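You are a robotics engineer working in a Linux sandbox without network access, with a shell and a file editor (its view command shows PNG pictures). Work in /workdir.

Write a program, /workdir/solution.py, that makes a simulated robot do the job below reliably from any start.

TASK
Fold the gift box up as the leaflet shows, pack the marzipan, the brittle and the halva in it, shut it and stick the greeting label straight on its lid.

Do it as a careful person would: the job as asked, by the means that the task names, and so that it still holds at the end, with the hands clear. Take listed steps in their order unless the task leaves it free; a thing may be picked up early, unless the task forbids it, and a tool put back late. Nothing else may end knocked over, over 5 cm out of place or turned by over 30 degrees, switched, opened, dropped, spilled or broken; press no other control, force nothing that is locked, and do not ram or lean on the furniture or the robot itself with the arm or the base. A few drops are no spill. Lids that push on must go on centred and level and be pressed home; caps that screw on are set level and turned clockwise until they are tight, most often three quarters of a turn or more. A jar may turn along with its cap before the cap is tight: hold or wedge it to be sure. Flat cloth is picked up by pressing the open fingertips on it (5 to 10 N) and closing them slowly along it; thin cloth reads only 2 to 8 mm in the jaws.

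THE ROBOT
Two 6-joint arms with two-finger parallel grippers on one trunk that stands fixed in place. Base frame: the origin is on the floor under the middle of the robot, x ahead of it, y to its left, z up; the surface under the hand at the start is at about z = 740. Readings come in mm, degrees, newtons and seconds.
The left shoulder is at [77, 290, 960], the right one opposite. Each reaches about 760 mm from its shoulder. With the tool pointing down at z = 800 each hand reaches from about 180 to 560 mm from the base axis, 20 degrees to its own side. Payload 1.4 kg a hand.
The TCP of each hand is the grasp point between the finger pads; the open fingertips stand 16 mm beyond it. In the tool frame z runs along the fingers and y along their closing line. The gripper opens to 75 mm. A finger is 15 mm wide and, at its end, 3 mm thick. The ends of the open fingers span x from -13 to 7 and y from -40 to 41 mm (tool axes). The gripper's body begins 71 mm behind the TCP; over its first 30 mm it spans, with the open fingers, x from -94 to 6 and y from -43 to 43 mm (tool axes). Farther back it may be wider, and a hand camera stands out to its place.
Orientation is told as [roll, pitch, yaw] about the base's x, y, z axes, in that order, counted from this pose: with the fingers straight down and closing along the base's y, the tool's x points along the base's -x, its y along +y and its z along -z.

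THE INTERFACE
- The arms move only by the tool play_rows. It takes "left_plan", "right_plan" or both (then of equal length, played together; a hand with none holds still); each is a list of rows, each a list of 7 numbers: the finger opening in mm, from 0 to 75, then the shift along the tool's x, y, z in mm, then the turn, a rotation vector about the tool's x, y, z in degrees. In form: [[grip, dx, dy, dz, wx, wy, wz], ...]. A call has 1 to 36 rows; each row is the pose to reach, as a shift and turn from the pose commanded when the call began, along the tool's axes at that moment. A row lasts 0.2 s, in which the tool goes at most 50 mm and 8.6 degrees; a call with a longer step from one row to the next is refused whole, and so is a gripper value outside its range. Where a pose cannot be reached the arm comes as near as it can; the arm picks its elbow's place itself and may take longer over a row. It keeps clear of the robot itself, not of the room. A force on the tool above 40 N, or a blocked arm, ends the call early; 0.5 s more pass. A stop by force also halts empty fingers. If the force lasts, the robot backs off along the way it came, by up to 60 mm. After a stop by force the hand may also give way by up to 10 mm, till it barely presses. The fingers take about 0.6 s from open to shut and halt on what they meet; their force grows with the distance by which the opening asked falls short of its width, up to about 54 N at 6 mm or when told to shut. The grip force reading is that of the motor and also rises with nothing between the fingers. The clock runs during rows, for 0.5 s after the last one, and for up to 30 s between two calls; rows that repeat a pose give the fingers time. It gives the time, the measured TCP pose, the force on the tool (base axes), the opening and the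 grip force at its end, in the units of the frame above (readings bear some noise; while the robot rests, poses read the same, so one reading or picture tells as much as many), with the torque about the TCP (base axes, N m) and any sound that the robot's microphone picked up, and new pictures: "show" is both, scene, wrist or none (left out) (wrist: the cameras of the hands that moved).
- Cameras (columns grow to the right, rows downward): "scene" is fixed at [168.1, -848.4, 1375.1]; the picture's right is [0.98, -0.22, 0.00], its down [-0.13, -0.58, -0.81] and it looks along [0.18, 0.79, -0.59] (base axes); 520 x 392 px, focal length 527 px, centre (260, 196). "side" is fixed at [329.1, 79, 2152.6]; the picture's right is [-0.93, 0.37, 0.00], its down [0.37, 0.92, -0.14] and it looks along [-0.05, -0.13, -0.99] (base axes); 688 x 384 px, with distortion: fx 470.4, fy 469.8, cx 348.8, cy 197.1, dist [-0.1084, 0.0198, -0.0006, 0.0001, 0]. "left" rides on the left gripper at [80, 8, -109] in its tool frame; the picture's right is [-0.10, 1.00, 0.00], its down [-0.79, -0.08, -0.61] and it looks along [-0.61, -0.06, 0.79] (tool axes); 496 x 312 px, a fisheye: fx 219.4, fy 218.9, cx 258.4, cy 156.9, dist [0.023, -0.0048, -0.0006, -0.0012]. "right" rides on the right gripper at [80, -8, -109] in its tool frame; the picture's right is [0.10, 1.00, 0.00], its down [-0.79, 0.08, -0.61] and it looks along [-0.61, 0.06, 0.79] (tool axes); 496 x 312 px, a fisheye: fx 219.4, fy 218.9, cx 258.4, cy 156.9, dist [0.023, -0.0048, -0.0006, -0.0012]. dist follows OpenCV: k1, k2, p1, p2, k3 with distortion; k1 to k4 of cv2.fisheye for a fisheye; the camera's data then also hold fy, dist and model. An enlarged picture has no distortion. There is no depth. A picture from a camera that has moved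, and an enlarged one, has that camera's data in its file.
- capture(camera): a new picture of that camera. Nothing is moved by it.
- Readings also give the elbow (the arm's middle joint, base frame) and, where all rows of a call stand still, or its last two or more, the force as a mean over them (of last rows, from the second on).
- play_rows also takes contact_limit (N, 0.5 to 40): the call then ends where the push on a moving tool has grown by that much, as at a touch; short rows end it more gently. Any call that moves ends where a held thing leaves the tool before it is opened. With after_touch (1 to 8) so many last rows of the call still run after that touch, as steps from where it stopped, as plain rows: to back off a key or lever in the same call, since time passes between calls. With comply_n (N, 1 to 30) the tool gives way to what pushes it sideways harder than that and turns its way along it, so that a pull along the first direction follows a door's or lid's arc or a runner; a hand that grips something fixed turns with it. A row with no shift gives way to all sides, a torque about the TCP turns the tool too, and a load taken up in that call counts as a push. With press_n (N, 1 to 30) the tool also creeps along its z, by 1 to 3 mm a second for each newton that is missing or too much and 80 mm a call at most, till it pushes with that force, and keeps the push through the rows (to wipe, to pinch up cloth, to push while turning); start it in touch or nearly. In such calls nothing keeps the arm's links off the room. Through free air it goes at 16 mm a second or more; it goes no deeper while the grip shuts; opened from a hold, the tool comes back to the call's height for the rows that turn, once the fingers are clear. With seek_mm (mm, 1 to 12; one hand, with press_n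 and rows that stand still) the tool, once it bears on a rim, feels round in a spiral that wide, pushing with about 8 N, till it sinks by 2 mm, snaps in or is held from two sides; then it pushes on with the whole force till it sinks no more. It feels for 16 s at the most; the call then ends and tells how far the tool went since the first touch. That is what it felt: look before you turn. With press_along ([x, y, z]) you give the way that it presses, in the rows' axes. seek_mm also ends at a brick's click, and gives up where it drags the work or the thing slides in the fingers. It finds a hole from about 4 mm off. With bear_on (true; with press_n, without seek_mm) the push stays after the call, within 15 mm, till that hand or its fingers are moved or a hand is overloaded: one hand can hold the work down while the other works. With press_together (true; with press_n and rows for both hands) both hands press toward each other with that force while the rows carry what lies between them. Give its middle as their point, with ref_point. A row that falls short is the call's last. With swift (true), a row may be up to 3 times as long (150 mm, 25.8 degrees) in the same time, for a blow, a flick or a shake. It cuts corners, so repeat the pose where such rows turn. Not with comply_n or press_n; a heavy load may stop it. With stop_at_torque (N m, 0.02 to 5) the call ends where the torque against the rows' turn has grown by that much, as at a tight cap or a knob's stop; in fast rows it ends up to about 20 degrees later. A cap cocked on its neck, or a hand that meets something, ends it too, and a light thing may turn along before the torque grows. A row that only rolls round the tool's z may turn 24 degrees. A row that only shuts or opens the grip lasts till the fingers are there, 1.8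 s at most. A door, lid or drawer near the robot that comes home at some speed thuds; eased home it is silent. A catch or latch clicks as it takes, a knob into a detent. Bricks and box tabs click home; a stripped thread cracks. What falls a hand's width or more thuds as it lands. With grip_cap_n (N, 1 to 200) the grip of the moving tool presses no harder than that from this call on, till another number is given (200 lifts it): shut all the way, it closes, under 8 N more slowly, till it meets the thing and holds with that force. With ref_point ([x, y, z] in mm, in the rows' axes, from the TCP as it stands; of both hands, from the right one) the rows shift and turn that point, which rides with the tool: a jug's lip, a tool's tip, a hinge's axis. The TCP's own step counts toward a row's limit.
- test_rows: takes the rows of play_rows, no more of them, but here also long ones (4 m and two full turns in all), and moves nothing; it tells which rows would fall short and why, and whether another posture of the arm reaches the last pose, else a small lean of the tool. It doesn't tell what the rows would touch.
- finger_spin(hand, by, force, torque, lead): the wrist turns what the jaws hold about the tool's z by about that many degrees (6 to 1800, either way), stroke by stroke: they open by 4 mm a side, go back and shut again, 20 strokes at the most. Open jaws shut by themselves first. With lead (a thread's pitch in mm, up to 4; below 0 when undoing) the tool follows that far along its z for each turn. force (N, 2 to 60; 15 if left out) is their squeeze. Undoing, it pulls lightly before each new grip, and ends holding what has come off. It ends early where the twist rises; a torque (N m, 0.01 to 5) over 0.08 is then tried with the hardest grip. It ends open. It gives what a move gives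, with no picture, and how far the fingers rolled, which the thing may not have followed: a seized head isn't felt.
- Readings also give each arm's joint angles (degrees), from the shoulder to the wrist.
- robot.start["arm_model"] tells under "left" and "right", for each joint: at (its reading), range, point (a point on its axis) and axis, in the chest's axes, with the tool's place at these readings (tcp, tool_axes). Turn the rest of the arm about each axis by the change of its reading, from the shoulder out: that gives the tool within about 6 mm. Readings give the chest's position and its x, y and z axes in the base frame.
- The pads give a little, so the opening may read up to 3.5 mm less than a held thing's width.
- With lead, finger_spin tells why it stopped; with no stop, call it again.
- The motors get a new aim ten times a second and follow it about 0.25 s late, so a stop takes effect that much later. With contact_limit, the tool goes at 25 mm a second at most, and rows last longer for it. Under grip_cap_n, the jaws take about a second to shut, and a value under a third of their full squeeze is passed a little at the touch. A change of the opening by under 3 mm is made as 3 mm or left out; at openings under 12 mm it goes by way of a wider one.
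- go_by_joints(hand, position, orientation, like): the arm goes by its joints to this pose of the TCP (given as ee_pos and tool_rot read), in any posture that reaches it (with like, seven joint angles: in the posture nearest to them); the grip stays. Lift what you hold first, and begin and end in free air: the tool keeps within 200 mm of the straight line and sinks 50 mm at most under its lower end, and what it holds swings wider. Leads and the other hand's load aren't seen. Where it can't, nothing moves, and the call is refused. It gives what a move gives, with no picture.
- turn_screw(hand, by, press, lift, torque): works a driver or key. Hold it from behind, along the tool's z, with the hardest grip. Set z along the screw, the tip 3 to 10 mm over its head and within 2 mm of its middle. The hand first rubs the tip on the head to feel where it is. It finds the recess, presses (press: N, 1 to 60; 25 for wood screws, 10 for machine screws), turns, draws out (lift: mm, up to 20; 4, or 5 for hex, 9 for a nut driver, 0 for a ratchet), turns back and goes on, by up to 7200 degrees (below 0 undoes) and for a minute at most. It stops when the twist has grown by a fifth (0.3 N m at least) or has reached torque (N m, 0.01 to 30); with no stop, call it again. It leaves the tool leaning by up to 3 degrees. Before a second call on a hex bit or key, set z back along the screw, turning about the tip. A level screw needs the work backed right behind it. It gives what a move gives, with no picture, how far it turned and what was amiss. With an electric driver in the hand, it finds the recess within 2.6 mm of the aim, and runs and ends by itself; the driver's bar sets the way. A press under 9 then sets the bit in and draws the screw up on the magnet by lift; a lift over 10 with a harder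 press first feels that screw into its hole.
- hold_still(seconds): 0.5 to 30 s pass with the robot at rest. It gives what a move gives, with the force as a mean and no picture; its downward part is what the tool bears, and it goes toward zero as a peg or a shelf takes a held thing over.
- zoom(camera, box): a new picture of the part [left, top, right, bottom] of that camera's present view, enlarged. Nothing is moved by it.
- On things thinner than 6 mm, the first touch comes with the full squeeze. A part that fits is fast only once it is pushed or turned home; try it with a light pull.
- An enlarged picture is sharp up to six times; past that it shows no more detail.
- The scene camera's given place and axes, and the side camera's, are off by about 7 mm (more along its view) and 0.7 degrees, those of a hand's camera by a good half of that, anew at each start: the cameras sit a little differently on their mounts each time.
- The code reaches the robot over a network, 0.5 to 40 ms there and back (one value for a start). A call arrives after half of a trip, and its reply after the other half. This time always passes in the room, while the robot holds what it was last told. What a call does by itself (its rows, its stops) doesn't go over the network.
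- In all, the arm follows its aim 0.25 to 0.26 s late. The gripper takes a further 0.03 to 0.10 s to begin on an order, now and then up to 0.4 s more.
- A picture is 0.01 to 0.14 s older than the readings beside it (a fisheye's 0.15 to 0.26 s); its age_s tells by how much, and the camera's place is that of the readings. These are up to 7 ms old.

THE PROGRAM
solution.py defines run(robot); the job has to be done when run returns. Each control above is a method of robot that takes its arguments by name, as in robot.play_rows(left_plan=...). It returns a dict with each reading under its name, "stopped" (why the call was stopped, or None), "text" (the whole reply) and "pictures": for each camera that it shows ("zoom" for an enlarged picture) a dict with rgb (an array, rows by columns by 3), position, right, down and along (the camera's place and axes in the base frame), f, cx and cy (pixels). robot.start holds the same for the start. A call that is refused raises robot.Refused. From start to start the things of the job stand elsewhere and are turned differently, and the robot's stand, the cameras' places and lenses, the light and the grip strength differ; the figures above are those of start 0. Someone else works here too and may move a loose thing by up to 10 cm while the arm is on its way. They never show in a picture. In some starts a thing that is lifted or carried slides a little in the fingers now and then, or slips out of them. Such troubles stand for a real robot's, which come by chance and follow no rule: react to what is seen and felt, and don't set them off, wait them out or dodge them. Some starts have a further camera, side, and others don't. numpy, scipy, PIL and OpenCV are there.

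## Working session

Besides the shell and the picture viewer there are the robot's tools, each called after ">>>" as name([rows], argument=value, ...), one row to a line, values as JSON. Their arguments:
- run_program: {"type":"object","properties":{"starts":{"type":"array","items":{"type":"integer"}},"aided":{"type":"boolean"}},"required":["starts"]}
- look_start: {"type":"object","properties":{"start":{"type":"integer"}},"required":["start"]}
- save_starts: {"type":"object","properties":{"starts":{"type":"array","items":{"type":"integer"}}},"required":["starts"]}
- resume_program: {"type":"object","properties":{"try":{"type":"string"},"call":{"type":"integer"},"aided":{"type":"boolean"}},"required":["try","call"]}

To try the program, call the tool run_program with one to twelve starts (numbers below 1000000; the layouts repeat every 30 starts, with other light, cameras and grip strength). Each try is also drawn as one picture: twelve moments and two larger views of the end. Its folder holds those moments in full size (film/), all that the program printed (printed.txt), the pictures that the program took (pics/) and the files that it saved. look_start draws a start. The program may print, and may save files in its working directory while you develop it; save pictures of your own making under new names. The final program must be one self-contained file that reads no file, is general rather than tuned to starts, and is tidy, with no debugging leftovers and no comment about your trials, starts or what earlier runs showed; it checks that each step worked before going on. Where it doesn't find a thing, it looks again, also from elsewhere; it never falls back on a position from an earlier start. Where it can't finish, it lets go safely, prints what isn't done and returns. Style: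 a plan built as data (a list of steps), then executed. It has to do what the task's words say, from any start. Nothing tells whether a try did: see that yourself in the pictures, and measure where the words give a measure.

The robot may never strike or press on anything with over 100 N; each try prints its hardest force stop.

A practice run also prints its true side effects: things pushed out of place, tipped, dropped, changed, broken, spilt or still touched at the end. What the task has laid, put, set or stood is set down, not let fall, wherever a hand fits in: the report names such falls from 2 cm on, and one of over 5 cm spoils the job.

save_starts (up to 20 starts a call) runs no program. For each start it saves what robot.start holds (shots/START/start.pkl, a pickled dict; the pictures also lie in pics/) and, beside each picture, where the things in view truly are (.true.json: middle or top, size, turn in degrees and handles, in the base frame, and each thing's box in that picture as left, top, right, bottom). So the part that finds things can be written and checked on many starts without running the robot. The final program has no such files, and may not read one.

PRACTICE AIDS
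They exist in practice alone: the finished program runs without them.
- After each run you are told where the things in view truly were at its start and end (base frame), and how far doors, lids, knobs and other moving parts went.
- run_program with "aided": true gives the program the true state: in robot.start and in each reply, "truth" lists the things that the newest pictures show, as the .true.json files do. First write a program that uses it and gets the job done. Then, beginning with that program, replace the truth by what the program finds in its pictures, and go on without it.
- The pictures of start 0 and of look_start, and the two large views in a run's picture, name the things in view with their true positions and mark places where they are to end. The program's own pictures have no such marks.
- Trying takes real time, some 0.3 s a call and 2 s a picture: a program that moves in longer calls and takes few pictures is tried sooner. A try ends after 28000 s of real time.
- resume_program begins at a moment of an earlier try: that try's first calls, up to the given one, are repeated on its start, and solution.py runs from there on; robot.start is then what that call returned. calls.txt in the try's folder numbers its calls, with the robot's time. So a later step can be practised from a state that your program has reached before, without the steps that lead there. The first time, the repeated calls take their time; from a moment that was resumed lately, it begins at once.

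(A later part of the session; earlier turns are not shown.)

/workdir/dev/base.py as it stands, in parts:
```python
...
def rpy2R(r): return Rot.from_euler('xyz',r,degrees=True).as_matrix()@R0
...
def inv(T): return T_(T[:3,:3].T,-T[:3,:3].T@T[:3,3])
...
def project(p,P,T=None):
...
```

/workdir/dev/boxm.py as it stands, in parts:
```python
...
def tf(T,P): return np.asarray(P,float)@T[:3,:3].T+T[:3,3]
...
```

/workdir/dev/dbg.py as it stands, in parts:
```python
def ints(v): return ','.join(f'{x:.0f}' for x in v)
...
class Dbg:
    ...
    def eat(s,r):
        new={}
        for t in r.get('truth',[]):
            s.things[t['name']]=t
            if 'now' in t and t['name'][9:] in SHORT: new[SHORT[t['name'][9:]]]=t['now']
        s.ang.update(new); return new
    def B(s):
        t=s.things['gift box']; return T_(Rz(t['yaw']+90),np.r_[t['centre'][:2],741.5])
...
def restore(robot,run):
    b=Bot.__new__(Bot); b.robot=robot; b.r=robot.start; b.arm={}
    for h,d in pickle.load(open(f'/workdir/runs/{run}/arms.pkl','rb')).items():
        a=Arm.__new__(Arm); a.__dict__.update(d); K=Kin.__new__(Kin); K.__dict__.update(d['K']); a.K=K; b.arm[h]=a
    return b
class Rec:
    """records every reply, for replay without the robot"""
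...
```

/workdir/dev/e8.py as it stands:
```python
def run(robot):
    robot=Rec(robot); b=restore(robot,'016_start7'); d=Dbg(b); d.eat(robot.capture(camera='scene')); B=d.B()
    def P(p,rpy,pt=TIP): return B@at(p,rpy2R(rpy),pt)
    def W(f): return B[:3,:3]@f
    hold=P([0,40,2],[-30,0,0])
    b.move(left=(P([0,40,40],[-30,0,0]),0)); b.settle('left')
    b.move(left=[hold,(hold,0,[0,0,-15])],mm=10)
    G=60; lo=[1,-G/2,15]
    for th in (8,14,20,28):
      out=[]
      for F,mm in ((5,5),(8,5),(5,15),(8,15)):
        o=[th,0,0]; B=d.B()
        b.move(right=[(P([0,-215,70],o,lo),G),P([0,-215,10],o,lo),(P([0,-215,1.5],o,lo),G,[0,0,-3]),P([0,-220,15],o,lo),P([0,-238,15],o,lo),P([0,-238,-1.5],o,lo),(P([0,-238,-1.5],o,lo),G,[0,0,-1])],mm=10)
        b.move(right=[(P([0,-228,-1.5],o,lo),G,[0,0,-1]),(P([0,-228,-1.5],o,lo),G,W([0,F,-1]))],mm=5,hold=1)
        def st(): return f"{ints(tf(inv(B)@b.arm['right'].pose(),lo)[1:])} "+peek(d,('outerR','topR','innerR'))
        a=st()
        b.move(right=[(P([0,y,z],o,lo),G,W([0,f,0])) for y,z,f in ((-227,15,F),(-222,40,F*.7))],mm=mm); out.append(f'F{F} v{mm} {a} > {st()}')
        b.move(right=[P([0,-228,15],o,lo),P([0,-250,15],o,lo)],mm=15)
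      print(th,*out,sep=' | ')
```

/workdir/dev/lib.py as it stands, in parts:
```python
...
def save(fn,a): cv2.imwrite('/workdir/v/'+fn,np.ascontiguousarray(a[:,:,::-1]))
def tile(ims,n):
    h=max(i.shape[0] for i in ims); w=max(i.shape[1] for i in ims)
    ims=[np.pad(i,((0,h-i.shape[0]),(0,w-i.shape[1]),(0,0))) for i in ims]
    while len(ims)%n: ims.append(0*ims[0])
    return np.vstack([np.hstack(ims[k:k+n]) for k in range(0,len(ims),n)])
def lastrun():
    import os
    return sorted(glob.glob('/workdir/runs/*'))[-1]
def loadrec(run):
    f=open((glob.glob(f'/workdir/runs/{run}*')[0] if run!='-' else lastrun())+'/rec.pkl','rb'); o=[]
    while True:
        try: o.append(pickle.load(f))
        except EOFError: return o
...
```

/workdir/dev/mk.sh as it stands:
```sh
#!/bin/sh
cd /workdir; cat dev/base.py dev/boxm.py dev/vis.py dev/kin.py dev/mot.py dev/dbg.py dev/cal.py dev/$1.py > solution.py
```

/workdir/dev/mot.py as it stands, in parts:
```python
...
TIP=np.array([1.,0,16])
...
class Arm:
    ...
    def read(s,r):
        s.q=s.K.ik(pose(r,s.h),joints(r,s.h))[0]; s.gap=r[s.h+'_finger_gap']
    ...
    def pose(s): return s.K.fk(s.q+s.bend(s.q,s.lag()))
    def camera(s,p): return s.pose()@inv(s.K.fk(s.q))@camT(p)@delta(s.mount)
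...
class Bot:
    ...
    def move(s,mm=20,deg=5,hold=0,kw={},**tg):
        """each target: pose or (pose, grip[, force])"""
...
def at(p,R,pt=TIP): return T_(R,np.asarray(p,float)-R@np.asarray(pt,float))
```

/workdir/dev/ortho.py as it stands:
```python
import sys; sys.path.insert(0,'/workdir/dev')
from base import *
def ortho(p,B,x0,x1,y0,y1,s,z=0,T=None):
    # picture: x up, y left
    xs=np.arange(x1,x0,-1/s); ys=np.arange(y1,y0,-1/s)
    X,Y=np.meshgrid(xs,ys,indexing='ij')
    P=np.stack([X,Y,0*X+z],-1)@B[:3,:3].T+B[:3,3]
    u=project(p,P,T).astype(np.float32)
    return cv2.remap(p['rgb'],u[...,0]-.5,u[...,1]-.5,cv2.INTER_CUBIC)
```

>>> resume_program(try="016_start7", call=8, aided=true)

```text
start 7: the program ran to its end; ended at 188 s after 134 calls; force stops 0; side effects: eid box is still touched; picture: runs/020_start7/film.png
truly, at the start (base frame, mm): gift box middle [317.0, -31.0, 741.0], turned -97.0 degrees; marzipan middle [570.0, 432.0, 757.0], turned 165.0 degrees; gift box inside top [321.0, -31.0, 743.0], turned -97.0 degrees; brittle middle [555.0, 351.0, 756.0], turned 169.0 degrees; halva middle [539.0, 271.0, 757.0], turned 173.0 degrees; greeting label middle [469.0, -362.0, 815.0], turned -106.0 degrees; gift box front wall middle [225.0, -19.0, 741.0], turned to 0.0 degrees (shut 90.0, open 0.0); gift box right front ear middle [211.0, -140.0, 741.0], turned to -0.0 degrees (shut 90.0, open 0.0); gift box right outer wall middle [301.0, -160.0, 741.0], turned to 0.0 degrees (shut 90.0, open 0.0); gift box right wall top middle [296.0, -194.0, 741.0], turned to 0.0 degrees (shut 90.0, open 0.0); gift box back wall middle [410.0, -43.0, 741.0], turned to -0.0 degrees (shut 90.0, open 0.0); gift box right back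 ear middle [393.0, -164.0, 741.0], turned to 0.0 degrees (shut 90.0, open 0.0); gift box left front ear middle [242.0, 102.0, 741.0], turned to -0.0 degrees (shut 90.0, open 0.0); gift box right inner wall middle [292.0, -228.0, 741.0], turned to 0.0 degrees (shut 90.0, open 0.0); gift box left outer wall middle [334.0, 98.0, 741.0], turned to 0.0 degrees (shut 90.0, open 0.0); gift box left wall top middle [339.0, 133.0, 741.0], turned to 0.0 degrees (shut 90.0, open 0.0)
truly, at the end (base frame, mm): gift box middle [318.0, -33.0, 741.0], turned -97.0 degrees; marzipan middle [570.0, 432.0, 757.0], turned 165.0 degrees; gift box inside top [322.0, -33.0, 743.0], turned -97.0 degrees; brittle middle [555.0, 351.0, 756.0], turned 169.0 degrees; halva middle [539.0, 271.0, 757.0], turned 173.0 degrees; greeting label middle [469.0, -362.0, 815.0], turned -106.0 degrees; gift box right inner wall middle [293.0, -230.0, 744.0], turned to 0.9 degrees (shut 90.0, open 0.0); gift box right wall top middle [297.0, -196.0, 742.0], turned to 1.0 degrees (shut 90.0, open 0.0); gift box left outer wall middle [334.0, 96.0, 742.0], turned to 0.0 degrees (shut 90.0, open 0.0); gift box front wall middle [226.0, -21.0, 742.0], turned to 0.1 degrees (shut 90.0, open 0.0); gift box right outer wall middle [301.0, -162.0, 742.0], turned to 0.5 degrees (shut 90.0, open 0.0); gift box left front ear middle [242.0, 100.0, 742.0], turned to 0.0 degrees (shut 90.0, open 0.0); gift box back wall middle [410.0, -45.0, 741.0], turned to 0.0 degrees (shut 90.0, open 0.0); gift box left wall top middle [338.0, 131.0, 742.0], turned to -0.0 degrees (shut 90.0, open 0.0); gift box left back ear middle [424.0, 77.0, 742.0], turned to 0.0 degrees (shut 90.0, open 0.0); gift box right back ear middle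 [393.0, -166.0, 742.0], turned to 0.0 degrees (shut 90.0, open 0.0)
truly, parts that move: gift box front wall turns from 90 (shut) to 0 (open) degrees: 0 at the start, 0 to 0.2 on the way, 0.1 at the end; gift box right front ear turns from 90 (shut) to 0 (open) degrees: -0 at the start, -0 to -0 on the way, -0 at the end; gift box right outer wall turns from 90 (shut) to 0 (open) degrees: 0 at the start, 0 to 10.4 on the way, 0.5 at the end; gift box right wall top turns from 90 (shut) to 0 (open) degrees: 0 at the start, -0.4 to 8.9 on the way, 1 at the end; gift box back wall turns from 90 (shut) to 0 (open) degrees: -0 at the start, -0 to -0 on the way, 0 at the end; gift box right back ear turns from 90 (shut) to 0 (open) degrees: 0 at the start, 0 to 0 on the way, 0 at the end; gift box left front ear turns from 90 (shut) to 0 (open) degrees: -0 at the start, -0 to -0 on the way, 0 at the end; gift box right inner wall turns from 90 (shut) to 0 (open) degrees: 0 at the start, -0.4 to 8.2 on the way, 0.9 at the end
8 | F5 v5 -232,-1 0/-0/-0 > -208,42 0/-0/-0 | F8 v5 -221,-0 0/-0/0 > -216,39 10/8/8 | F5 v15 -223,-0 0/-0/-0 > -206,41 -0/1/1 | F8 v15 -221,-0 0/-0/0 > -215,41 10/9/8
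14 | F5 v5 -223,0 0/-0/0 > -210,42 0/-0/0 | F8 v5 -222,0 0/-0/0 > -205,43 0/-0/-0 | F5 v15 -224,-0 0/-0/0 > -209,42 -0/0/0 | F8 v15 -223,0 0/-0/0 > -207,43 0/-0/-0
20 | F5 v5 -224,1 0/-0/0 > -210,41 0/0/0 | F8 v5 -223,1 0/-0/0 > -202,44 0/-0/-0 | F5 v15 -224,1 0/-0/0 > -211,43 -0/1/1 | F8 v15 -237,0 0/-0/0 > -197,47 0/1/1
28 | F5 v5 -224,1 0/-0/0 > -208,45 1/1/1 | F8 v5 -223,1 0/-0/-0 > -201,47 0/1/1 | F5 v15 -224,1 0/-0/0 > -211,43 0/1/1 | F8 v15 -223,1 0/-0/0 > -203,46 0/1/1
```

```bash
cd /workdir && sed -i 's/for th in (8,14,20,28):/for th in (2,4,6,8,10):/; s/for F,mm in ((5,5),(8,5),(5,15),(8,15)):/for F,mm in ((4,10),(6,10),(8,10),(11,10)):/; s/G=60;/G=75;/' dev/e8.py && dev/mk.sh e8
```

```text
(no output)
```

>>> resume_program(try="016_start7", call=8, aided=true)

```text
start 7: the program ran to its end; ended at 224 s after 166 calls; force stops 1, the hardest at 40 N; side effects: eid box is still touched; picture: runs/021_start7/film.png
truly, at the start (base frame, mm): gift box middle [317.0, -31.0, 741.0], turned -97.0 degrees; marzipan middle [570.0, 432.0, 757.0], turned 165.0 degrees; gift box inside top [321.0, -31.0, 743.0], turned -97.0 degrees; brittle middle [555.0, 351.0, 756.0], turned 169.0 degrees; halva middle [539.0, 271.0, 757.0], turned 173.0 degrees; greeting label middle [469.0, -362.0, 815.0], turned -106.0 degrees; gift box front wall middle [225.0, -19.0, 741.0], turned to 0.0 degrees (shut 90.0, open 0.0); gift box right front ear middle [211.0, -140.0, 741.0], turned to -0.0 degrees (shut 90.0, open 0.0); gift box right outer wall middle [301.0, -160.0, 741.0], turned to 0.0 degrees (shut 90.0, open 0.0); gift box right wall top middle [296.0, -194.0, 741.0], turned to 0.0 degrees (shut 90.0, open 0.0); gift box back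 wall middle [410.0, -43.0, 741.0], turned to -0.0 degrees (shut 90.0, open 0.0); gift box right back ear middle [393.0, -164.0, 741.0], turned to 0.0 degrees (shut 90.0, open 0.0); gift box left front ear middle [242.0, 102.0, 741.0], turned to -0.0 degrees (shut 90.0, open 0.0); gift box right inner wall middle [292.0, -228.0, 741.0], turned to 0.0 degrees (shut 90.0, open 0.0); gift box left outer wall middle [334.0, 98.0, 741.0], turned to 0.0 degrees (shut 90.0, open 0.0); gift box left wall top middle [339.0, 133.0, 741.0], turned to 0.0 degrees (shut 90.0, open 0.0)
truly, at the end (base frame, mm): gift box middle [327.0, 96.0, 741.0], turned -86.0 degrees; marzipan middle [576.0, 454.0, 757.0], turned 166.0 degrees; gift box inside top [331.0, 96.0, 743.0], turned -86.0 degrees; brittle middle [562.0, 373.0, 756.0], turned 170.0 degrees; greeting label middle [469.0, -362.0, 815.0], turned -106.0 degrees; gift box right inner wall middle [342.0, -103.0, 742.0], turned to -0.2 degrees (shut 90.0, open 0.0); gift box right outer wall middle [336.0, -34.0, 742.0], turned to 0.3 degrees (shut 90.0, open 0.0); gift box right wall top middle [339.0, -68.0, 742.0], turned to -0.3 degrees (shut 90.0, open 0.0); gift box right front ear middle [244.0, -33.0, 742.0], turned to 0.0 degrees (shut 90.0, open 0.0); gift box front wall middle [234.0, 89.0, 742.0], turned to 0.2 degrees (shut 90.0, open 0.0); gift box right back ear middle [427.0, -19.0, 742.0], turned to 0.0 degrees (shut 90.0, open 0.0); gift box back wall middle [420.0, 103.0, 742.0], turned to 0.0 degrees (shut 90.0, open 0.0); gift box left outer wall middle [317.0, 226.0, 742.0], turned to 0.0 degrees (shut 90.0, open 0.0); gift box right lid wing middle [520.0, 0.0, 742.0], turned to 0.0 degrees (shut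 90.0, open 0.0); gift box left front ear middle [226.0, 211.0, 742.0], turned to 0.0 degrees (shut 90.0, open 0.0); gift box lid middle [511.0, 110.0, 742.0], turned to -0.0 degrees (shut 90.0, open 0.0)
truly, parts that move: gift box front wall turns from 90 (shut) to 0 (open) degrees: 0 at the start, 0 to 0.2 on the way, 0.2 at the end; gift box right front ear turns from 90 (shut) to 0 (open) degrees: -0 at the start, -0 to -0 on the way, 0 at the end; gift box right outer wall turns from 90 (shut) to 0 (open) degrees: 0 at the start, 0 to 11.4 on the way, 0.3 at the end; gift box right wall top turns from 90 (shut) to 0 (open) degrees: 0 at the start, -0.4 to 9.1 on the way, -0.3 at the end; gift box back wall turns from 90 (shut) to 0 (open) degrees: -0 at the start, -0 to -0 on the way, 0 at the end; gift box right back ear turns from 90 (shut) to 0 (open) degrees: 0 at the start, 0 to 0 on the way, 0 at the end; gift box left front ear turns from 90 (shut) to 0 (open) degrees: -0 at the start, -0 to -0 on the way, 0 at the end; gift box right inner wall turns from 90 (shut) to 0 (open) degrees: 0 at the start, -0.2 to 8.5 on the way, -0.2 at the end
STOP stopped in row 5 (left hand): the force on the tool passed its limit at 40 N (the readings are from after the stop); the commanded pose is now the measured one
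2 | F4 v10 -224,-1 -0/0/0 > -215,39 0/-0/-0 | F6 v10 -224,-1 -0/0/-0 > -212,39 11/8/7 | F8 v10 -221,-1 -0/0/0 > -208,39 11/8/7 | F11 v10 -215,-1 0/0/0 > -195,40 11/8/7
4 | F4 v10 -223,-1 -0/0/0 > -211,40 -0/0/0 | F6 v10 -222,-1 0/0/0 > -209,39 0/-0/0 | F8 v10 -219,-0 0/0/0 > -201,40 0/-0/0 | F11 v10 -215,-0 -0/-0/-0 > -193,40 0/-0/-0
6 | F4 v10 -224,-1 0/-0/0 > -209,41 -0/0/0 | F6 v10 -220,-0 -0/0/0 > -202,41 -0/0/0 | F8 v10 -219,0 0/0/0 > -205,38 0/-0/-0 | F11 v10 -214,-0 0/-0/-0 > -199,40 10/8/8
8 | F4 v10 -225,-0 0/-0/0 > -217,38 10/7/6 | F6 v10 -221,-0 0/-0/0 > -215,39 11/8/7 | F8 v10 -219,0 0/-0/0 > -211,39 10/8/7 | F11 v10 -216,0 0/-0/-0 > -204,39 9/9/8
10 | F4 v10 -222,0 0/-0/0 > -209,41 -0/0/0 | F6 v10 -222,0 0/-0/0 > -215,39 10/8/7 | F8 v10 -219,1 0/-0/0 > -210,39 10/8/7 | F11 v10 -216,1 0/-0/-0 > -205,40 9/9/8
```

```bash
cd /workdir && python3 - <<'EOF'
exec(open('/workdir/dev/lib.py').read())
for run in ('020','021'):
    R=loadrec(run); k=0
    for n,kw,r in R:
        if n=='play_rows':
            k+=1
            if k<7: print(run,list(kw)[:2],r['left_ee_pos'],r['left_tool_rot'],r['left_wrist_force'],r['stopped'] and r['stopped'][:30])
    print([ (round(t['centre'][1]),round(t['yaw']+90)) for n,kw,r in R if n=='zoom' for t in r['truth'] if t['name']=='gift box'][1::2])
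EOF
```

```text
020 ['left_plan'] [316.9, 24.6, 788.2] [-28.4, 4.1, -7.1] [0.4, 0.1, 1.7] None
020 ['left_plan'] [323.9, 16.8, 790.4] [-30.3, 2.5, -6.8] [-0.4, 1.6, -2.1] None
020 ['left_plan'] [322.9, 17.6, 791.2] [-30.1, 2.7, -6.9] [-0.4, -0.1, -3.6] None
020 ['left_plan'] [324.6, 18.1, 794.2] [-29.6, 2.4, -6.7] [1.6, -0.8, -4.1] None
020 ['left_plan'] [317.3, 24.3, 755.7] [-29.6, 3.8, -7.0] [0.4, 2.6, 23.9] None
020 ['right_plan'] [317.4, 24.3, 755.5] [-29.9, 3.8, -7.0] [-0.7, 2.5, 23.8] None
[(-32, -7), (-32, -7), (-32, -7), (-32, -7), (-32, -7), (-32, -7), (-32, -7), (-32, -7), (-32, -7), (-32, -7), (-32, -7), (-32, -7), (-33, -7), (-33, -7), (-33, -7), (-33, -7)]
021 ['left_plan'] [317.1, 24.6, 788.4] [-28.3, 4.0, -7.0] [0.8, -0.1, 1.8] None
021 ['left_plan'] [323.6, 16.5, 791.3] [-30.4, 2.5, -6.9] [-0.8, 1.8, -1.7] None
021 ['left_plan'] [322.8, 17.5, 791.9] [-30.0, 2.9, -6.8] [-1.4, 0.6, -3.2] None
021 ['left_plan'] [320.9, 20.1, 790.9] [-29.3, 3.2, -6.7] [5.0, -2.0, -3.6] None
021 ['left_plan'] [317.0, 24.7, 755.9] [-29.3, 3.9, -7.0] [-0.6, 2.3, 25.5] None
021 ['right_plan'] [317.0, 24.7, 755.7] [-29.6, 3.9, -7.0] [0.1, 3.1, 23.5] None
[(-31, -7), (-27, -6), (-20, -5), (0, -3), (2, -2), (7, -1), (17, 0), (37, 2), (38, 3), (43, 4), (51, 5), (66, 6), (66, 6), (67, 6), (71, 6), (81, 5), (81, 5), (82, 5), (87, 5), (96, 4)]
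```

```bash
cd /workdir && python3 - <<'EOF'
exec(open('/workdir/dev/lib.py').read())
R=loadrec('021')
for n,kw,r in R[5:30]:
    if n=='play_rows': print(list(kw)[:2],len(list(kw.values())[0]),r['left_ee_pos'],r['left_wrist_force'],'|',r['right_ee_pos'],r['right_wrist_force'],r['stopped'] and r['stopped'][:30])
EOF
```

```text
['left_plan'] 2 [320.9, 20.1, 790.9] [5.0, -2.0, -3.6] | [326.0, -204.3, 900.4] [5.5, 0.0, 0.5] None
['left_plan'] 9 [317.0, 24.7, 755.9] [-0.6, 2.3, 25.5] | [325.8, -204.2, 900.3] [5.4, 0.7, -0.4] None
['right_plan'] 23 [317.0, 24.7, 755.7] [0.1, 3.1, 23.5] | [285.7, -234.7, 757.1] [0.4, -0.6, 7.5] None
['right_plan'] 5 [317.1, 24.9, 755.7] [0.0, 3.4, 25.6] | [291.5, -219.8, 757.4] [-4.0, -4.2, 3.9] None
['right_plan'] 5 [317.1, 24.9, 755.7] [1.2, 4.1, 25.9] | [294.3, -212.2, 798.1] [-0.3, -2.3, -4.0] None
['right_plan'] 4 [317.1, 24.8, 755.7] [0.2, 3.5, 24.3] | [287.1, -245.9, 773.3] [4.6, 1.0, -2.2] None
['right_plan'] 21 [317.1, 24.8, 755.7] [0.2, 3.4, 24.2] | [285.5, -234.9, 757.1] [-0.1, -0.1, 6.0] None
['right_plan'] 5 [319.3, 21.0, 758.3] [0.6, 0.0, 0.9] | [291.3, -220.2, 757.5] [0.5, -1.0, 0.3] stopped in row 5 (left hand): 
['right_plan'] 5 [319.7, 21.5, 758.6] [0.8, 1.3, 1.4] | [299.1, -210.0, 799.0] [-0.9, -4.0, -2.9] None
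['right_plan'] 4 [319.6, 21.5, 758.7] [0.5, -0.4, 1.9] | [287.5, -245.6, 772.0] [3.5, 1.5, -1.9] None
['right_plan'] 21 [319.6, 21.5, 758.7] [0.6, 0.2, 0.8] | [294.0, -232.7, 757.6] [1.0, 0.7, 7.8] None
['right_plan'] 7 [319.5, 21.7, 758.7] [-0.1, 0.4, 1.3] | [298.6, -214.2, 757.5] [-2.8, -8.6, 5.1] None
['right_plan'] 5 [319.6, 23.0, 758.8] [0.9, 0.5, 1.2] | [306.2, -202.9, 799.6] [-0.5, -2.9, -4.8] None
```

```bash
cd /workdir && cat > dev/e8.py <<'EOF'
def run(robot):
    robot=Rec(robot); b=restore(robot,'016_start7'); d=Dbg(b); d.eat(robot.capture(camera='scene')); B=d.B()
    def P(p,rpy,pt=TIP): return B@at(p,rpy2R(rpy),pt)
    def W(f): return B[:3,:3]@f
    hold=P([0,40,2],[-30,0,0])
    b.move(left=(P([0,40,40],[-30,0,0]),0))
    b.move(left=[hold,(hold,0,[0,0,-9])],mm=10)
    G=75; lo=[1,-G/2,15]; a=b.arm['right']; cam=robot.capture(camera='right')['pictures']['right']; ims=[]
    u=project(cam,tf(a.pose(),[3,-G/2+2,15]),a.camera(cam))
    for th,F in ((3,5),(8,3),(8,5),(16,5)):
        o=[th,0,0]; B=d.B()
        b.move(right=[(P([0,-215,50],o,lo),G),P([0,-215,10],o,lo),(P([0,-215,1.5],o,lo),G,[0,0,-3]),P([0,-220,15],o,lo),P([0,-238,15],o,lo),P([0,-238,-1.5],o,lo),(P([0,-238,-1.5],o,lo),G,[0,0,-1])],mm=10)
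        b.move(right=[(P([0,-228,-1.5],o,lo),G,[0,0,-1]),(P([0,-228,-1.5],o,lo),G,W([0,7,-1])),(P([0,-228,-1.5],o,lo),G,W([0,F,-1]))],mm=5,hold=1)
        out=[]
        for z in (None,2,5,9,14,22):
            if z: b.move(right=(P([0,-228+z*z/260,z],o,lo),G,W([0,F,0])),mm=5,hold=1)
            r=robot.zoom(camera='right',box=[int(u[0]-20),int(u[1]-20),int(u[0]+20),int(u[1]+20)]); ims.append(r['pictures']['zoom']['rgb']); n=d.eat(r)
            out.append(f"{ints(tf(inv(B)@a.pose(),lo))} {n.get('outerR')}/{n.get('topR')}/{n.get('innerR')}")
        print(th,F,*out,sep=' | ')
        b.move(right=[P([0,-228,15],o,lo),P([0,-250,15],o,lo)],mm=15)
    pickle.dump(ims,open('ims.pkl','wb'))
EOF
dev/mk.sh e8
```

```text
(no output)
```

>>> resume_program(try="016_start7", call=8, aided=true)

```text
start 7: the program ran to its end; ended at 77 s after 60 calls; force stops 0; side effects: eid box is still touched; picture: runs/022_start7/film.png
truly, at the start (base frame, mm): gift box middle [317.0, -31.0, 741.0], turned -97.0 degrees; marzipan middle [570.0, 432.0, 757.0], turned 165.0 degrees; gift box inside top [321.0, -31.0, 743.0], turned -97.0 degrees; brittle middle [555.0, 351.0, 756.0], turned 169.0 degrees; halva middle [539.0, 271.0, 757.0], turned 173.0 degrees; greeting label middle [469.0, -362.0, 815.0], turned -106.0 degrees; gift box front wall middle [225.0, -19.0, 741.0], turned to 0.0 degrees (shut 90.0, open 0.0); gift box right front ear middle [211.0, -140.0, 741.0], turned to -0.0 degrees (shut 90.0, open 0.0); gift box right outer wall middle [301.0, -160.0, 741.0], turned to 0.0 degrees (shut 90.0, open 0.0); gift box right wall top middle [296.0, -194.0, 741.0], turned to 0.0 degrees (shut 90.0, open 0.0); gift box back wall middle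 [410.0, -43.0, 741.0], turned to -0.0 degrees (shut 90.0, open 0.0); gift box right back ear middle [393.0, -164.0, 741.0], turned to 0.0 degrees (shut 90.0, open 0.0); gift box left front ear middle [242.0, 102.0, 741.0], turned to -0.0 degrees (shut 90.0, open 0.0); gift box right inner wall middle [292.0, -228.0, 741.0], turned to 0.0 degrees (shut 90.0, open 0.0); gift box left outer wall middle [334.0, 98.0, 741.0], turned to 0.0 degrees (shut 90.0, open 0.0); gift box left wall top middle [339.0, 133.0, 741.0], turned to 0.0 degrees (shut 90.0, open 0.0)
truly, at the end (base frame, mm): gift box middle [318.0, -32.0, 741.0], turned -97.0 degrees; marzipan middle [570.0, 432.0, 757.0], turned 165.0 degrees; gift box inside top [322.0, -33.0, 743.0], turned -97.0 degrees; brittle middle [555.0, 351.0, 756.0], turned 169.0 degrees; halva middle [539.0, 271.0, 757.0], turned 173.0 degrees; greeting label middle [469.0, -362.0, 815.0], turned -106.0 degrees; gift box right inner wall middle [293.0, -230.0, 742.0], turned to 0.8 degrees (shut 90.0, open 0.0); gift box right wall top middle [297.0, -196.0, 742.0], turned to 0.7 degrees (shut 90.0, open 0.0); gift box left outer wall middle [334.0, 97.0, 741.0], turned to 0.0 degrees (shut 90.0, open 0.0); gift box right outer wall middle [301.0, -161.0, 741.0], turned to 0.0 degrees (shut 90.0, open 0.0); gift box front wall middle [226.0, -21.0, 742.0], turned to 0.1 degrees (shut 90.0, open 0.0); gift box left front ear middle [242.0, 101.0, 742.0], turned to 0.0 degrees (shut 90.0, open 0.0); gift box back wall middle [410.0, -44.0, 741.0], turned to 0.0 degrees (shut 90.0, open 0.0); gift box left wall top middle [338.0, 131.0, 742.0], turned to -0.0 degrees (shut 90.0, open 0.0); gift box left back ear middle [424.0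, 78.0, 742.0], turned to 0.0 degrees (shut 90.0, open 0.0); gift box right front ear middle [211.0, -142.0, 742.0], turned to -0.0 degrees (shut 90.0, open 0.0)
truly, parts that move: gift box front wall turns from 90 (shut) to 0 (open) degrees: 0 at the start, 0 to 0.1 on the way, 0.1 at the end; gift box right front ear turns from 90 (shut) to 0 (open) degrees: -0 at the start, -0 to -0 on the way, -0 at the end; gift box right outer wall turns from 90 (shut) to 0 (open) degrees: 0 at the start, 0 to 6.3 on the way, 0 at the end; gift box right wall top turns from 90 (shut) to 0 (open) degrees: 0 at the start, 0 to 4.4 on the way, 0.7 at the end; gift box back wall turns from 90 (shut) to 0 (open) degrees: -0 at the start, -0 to -0 on the way, 0 at the end; gift box right back ear turns from 90 (shut) to 0 (open) degrees: 0 at the start, 0 to 0 on the way, 0 at the end; gift box left front ear turns from 90 (shut) to 0 (open) degrees: -0 at the start, -0 to -0 on the way, 0 at the end; gift box right inner wall turns from 90 (shut) to 0 (open) degrees: 0 at the start, 0 to 3.9 on the way, 0.8 at the end
3 | 5 | -3,-224,-1 0.0/0.1/0.0 | -3,-224,1 0.7/0.1/0.0 | -3,-224,5 2.2/0.6/0.4 | -3,-224,8 3.0/1.4/1.1 | -3,-223,14 4.3/2.5/2.1 | -3,-222,22 6.3/4.4/3.9
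8 | 3 | -5,-224,-0 0.0/-0.0/0.1 | -2,-225,1 0.6/0.1/0.1 | -1,-224,4 1.6/0.3/0.2 | -2,-222,9 0.4/1.0/0.8 | 6,-218,15 0.3/1.0/0.8 | 6,-217,23 0.3/1.0/0.8
8 | 5 | -7,-223,-0 0.0/-0.0/0.0 | -6,-224,1 0.7/-0.0/0.0 | -6,-224,5 1.9/0.6/0.3 | -6,-223,9 2.8/1.4/1.1 | -6,-222,15 4.3/2.6/2.2 | -5,-221,22 6.1/4.0/3.6
16 | 5 | -6,-224,0 0.0/-0.0/0.0 | -4,-224,1 0.4/-0.0/0.0 | -3,-224,4 1.5/0.4/0.2 | -3,-224,9 2.7/1.4/1.2 | -3,-223,14 3.9/2.4/2.1 | 3,-212,26 -0.0/0.7/0.8
```

```bash
cd /workdir && python3 - <<'EOF'
exec(open('/workdir/dev/lib.py').read())
ims=pickle.load(open(lastrun()+'/ims.pkl','rb')); print(ims[0].shape)
save('a.png',tile([cv2.resize((255*(i/255.)**.55).astype(np.uint8),(260,260),interpolation=cv2.INTER_AREA) for i in ims],6))
EOF
```

```text
(496, 496, 3)
```

View /workdir/v/a.png

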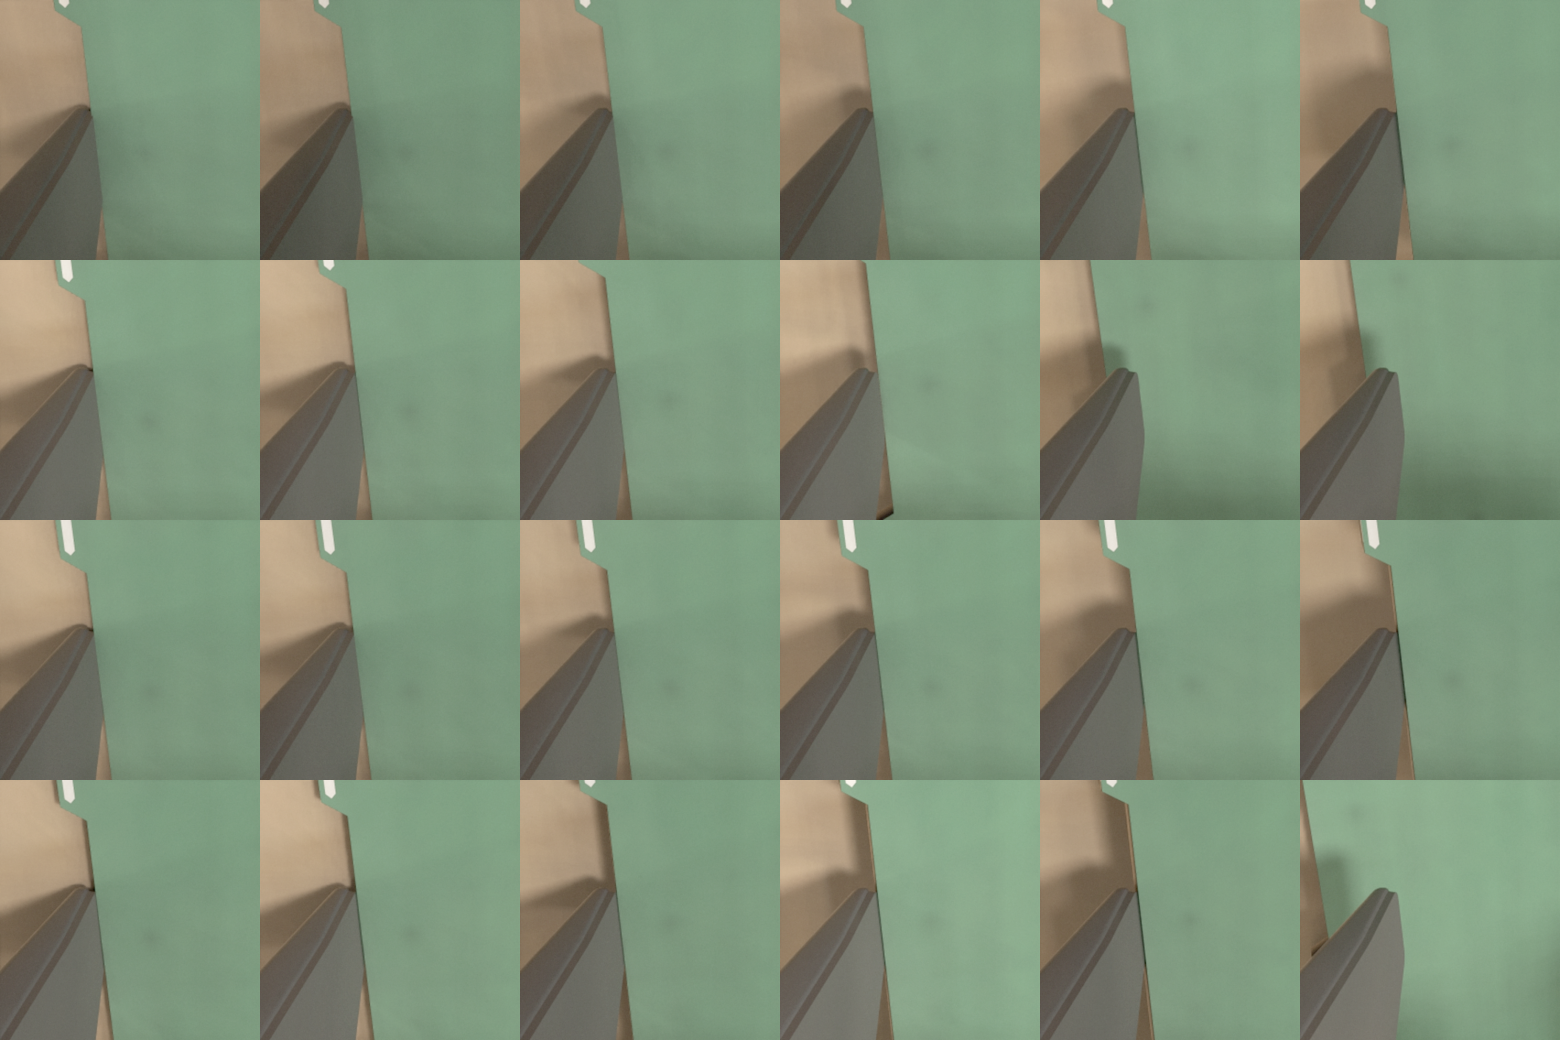

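```bash
cd /workdir; ls; ls dev; cat dev/mk.sh; cat dev/base.py dev/boxm.py
```

```text
dev
pics
runs
shots
solution.py
start0
v
base.py
boxm.py
cal.py
cal2.py
cal3.py
calfit.py
dbg.py
e1.py
e2.py
e3.py
e4.py
e5.py
e6.py
e7.py
e8.py
e9.py
fingerfit.py
kin.py
lib.py
mk.sh
mot.py
ortho.py
show.py
vis.py
#!/bin/sh
cd /workdir; cat dev/base.py dev/boxm.py dev/vis.py dev/kin.py dev/mot.py dev/dbg.py dev/cal.py dev/$1.py > solution.py
import numpy as np, cv2, time, pickle, json
from scipy.spatial.transform import Rotation as Rot
R0=np.diag([-1.,1.,-1.])
def rpy2R(r): return Rot.from_euler('xyz',r,degrees=True).as_matrix()@R0
def R2rpy(R): return Rot.from_matrix(R@R0.T).as_euler('xyz',degrees=True)
def rv(v): return Rot.from_rotvec(np.asarray(v,float),degrees=True).as_matrix()
def logR(R): return Rot.from_matrix(R).as_rotvec(degrees=True)
def T_(R,p):
    T=np.eye(4); T[:3,:3]=R; T[:3,3]=p; return T
def inv(T): return T_(T[:3,:3].T,-T[:3,:3].T@T[:3,3])
def Rx(a): return rv([a,0,0])
def Ry(a): return rv([0,a,0])
def Rz(a): return rv([0,0,a])
def interp(A,B,s):
    return T_(A[:3,:3]@rv(s*logR(A[:3,:3].T@B[:3,:3])),A[:3,3]*(1-s)+B[:3,3]*s)
def pose(r,h): return T_(rpy2R(r[h+'_tool_rot']),r[h+'_ee_pos'])
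def camT(p): return T_(np.stack([p['right'],p['down'],p['along']],1),p['position'])
def project(p,P,T=None):
    if T is None: T=camT(p)
    Q=(np.asarray(P,float)-T[:3,3])@T[:3,:3]
    f=p['f']; fy=p.get('fy',f)
    if p.get('model')=='fisheye':
        r=np.hypot(Q[...,0],Q[...,1])+1e-9; th=np.arctan2(r,Q[...,2]); k=p['dist']
        d=th*(1+k[0]*th**2+k[1]*th**4+k[2]*th**6+k[3]*th**8)/r
        x,y=Q[...,0]*d,Q[...,1]*d
    else:
        x,y=Q[...,0]/Q[...,2],Q[...,1]/Q[...,2]
        if 'dist' in p:
            k=p['dist']; r2=x*x+y*y; d=1+k[0]*r2+k[1]*r2**2+k[4]*r2**3
            x,y=x*d+2*k[2]*x*y+k[3]*(r2+2*x*x),y*d+k[2]*(r2+2*y*y)+2*k[3]*x*y
    return np.stack([f*x+p['cx'],fy*y+p['cy']],-1)
def loadpic(fn):
    p=json.load(open(fn.replace('.png','.json')))
    p={k:(np.array(v) if isinstance(v,list) else v) for k,v in p.items()}
    p['rgb']=cv2.imread(fn)[:,:,::-1].copy(); return p
np.set_printoptions(precision=1,suppress=True,linewidth=200)
# ---- the blank, flat, in the box frame: x to the lid, y to the left, z up from the card's middle plane
HALF_T=1.4
XW,XL,XT=61.6,124.6,244.3
YW,YTOP,YIN,YEAR,YWING=98.35,161.3,168.0,95.0,87.1
def mir(pts,sx=1,sy=1):
    p=np.array(pts,float)*[sx,sy]
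    return p if sx*sy>0 else p[::-1]
def sym(pts):
    p=np.array(pts,float); return np.vstack([p,(p*[1,-1])[::-1]])
EAR=[(64.5,95),(121.7,95),(119.4,127),(105.8,151.8),(68.5,151.8),(64.5,148)]
WING=[(126.5,87.1),(237.2,87.1),(218.3,140.6),(178.3,140.6),(161.3,131.4),(146.3,119.7),(138.3,111.8),(132,103),(128,95)]
PANELS={}
def add(name,parent,piv,axis,poly):
    poly=np.array(poly,float)
    if np.sum(poly[:,0]*np.roll(poly[:,1],-1)-poly[:,1]*np.roll(poly[:,0],-1))<0: poly=poly[::-1]
    PANELS[name]=dict(parent=parent,piv=np.r_[piv,0.],axis=np.r_[axis,0.],poly=poly)
add('base',None,(0,0),(1,0),sym([(-XW,YW),(XW,YW)]))
add('front','base',(-XW,0),(0,1),sym([(-XW,YEAR),(-124,YEAR),(-124,10),(-117,7),(-114,2)]))
add('back','base',(XW,0),(0,-1),sym([(XW,YEAR),(XL,YEAR)]))
add('lid','back',(XL,0),(0,-1),sym([(XL,YWING),(XT,YWING)]))
add('tuck','lid',(XT,0),(0,-1),sym([(XT,82.5),(283,82.3),(291.5,78.6),(297.2,71.4),(300.6,62)]))
for s,n in ((1,'L'),(-1,'R')):
    add('outer'+n,'base',(0,s*YW),(s,0),mir([(-62.5,YW),(62.5,YW),(62.5,YTOP),(-62.5,YTOP)],1,s))
    add('top'+n,'outer'+n,(0,s*YTOP),(s,0),mir([(-58,YTOP),(58,YTOP),(58,YIN),(-58,YIN)],1,s))
    add('inner'+n,'top'+n,(0,s*YIN),(s,0),mir([(-58,YIN),(58,YIN),(55.3,228.3),(-55.3,228.3)],1,s))
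    add('earF'+n,'front',(0,s*YEAR),(s,0),mir(EAR,-1,s))
    add('earB'+n,'back',(0,s*YEAR),(s,0),mir(EAR,1,s))
    add('wing'+n,'lid',(0,s*YWING),(s,0),mir(WING,1,s))
def frames(ang):
    F={}
    for n,p in PANELS.items():
        if p['parent'] is None: F[n]=np.eye(4); continue
        R=rv(p['axis']*ang.get(n,0.))
        F[n]=F[p['parent']]@T_(R,p['piv']-R@p['piv'])
    return F
def tf(T,P): return np.asarray(P,float)@T[:3,:3].T+T[:3,3]
def flat_outline(step=4.):
    pts,nrm=[],[]
    polys=[p['poly'].astype(np.float32) for p in PANELS.values()]
    for poly in polys:
        for a,b in zip(poly,np.roll(poly,-1,0)):
            L=np.linalg.norm(b-a)
            if L<6: continue
            d=(b-a)/L; n=np.array([d[1],-d[0]])
            for s in np.linspace(2.5,L-2.5,max(1,int(L/step))):
                q=a+d*s
                if abs(q[1])>227 and 19<abs(q[0])<45: continue
                if all(cv2.pointPolygonTest(o,tuple(float(v) for v in q+n*k),False)<0 for o in polys for k in (1,7)):
                    pts.append(q); nrm.append(n)
    z=np.zeros((len(pts),1))
    return np.hstack([pts,z]),np.hstack([nrm,z])
def sample(img,u):
    u=(u-.5).astype(np.float32)
    return cv2.remap(img,u[...,0],u[...,1],cv2.INTER_LINEAR,borderMode=cv2.BORDER_CONSTANT,borderValue=np.nan)
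def delta(x): return T_(rv(x[3:6]),x[:3])
def draw_box(img,p,B,ang,C=None,scale=1,col=(255,0,255)):
    F=frames(ang)
    for n,q in PANELS.items():
        poly=q['poly']; pts=np.vstack([np.linspace(a,b,6) for a,b in zip(poly,np.roll(poly,-1,0))])
        u=project(p,tf(B@F[n],np.c_[pts,np.full(len(pts),HALF_T)]),C)*scale-.5
        cv2.polylines(img,[(u*16).astype(np.int32)],True,col,1,cv2.LINE_AA,4)
    return img
```

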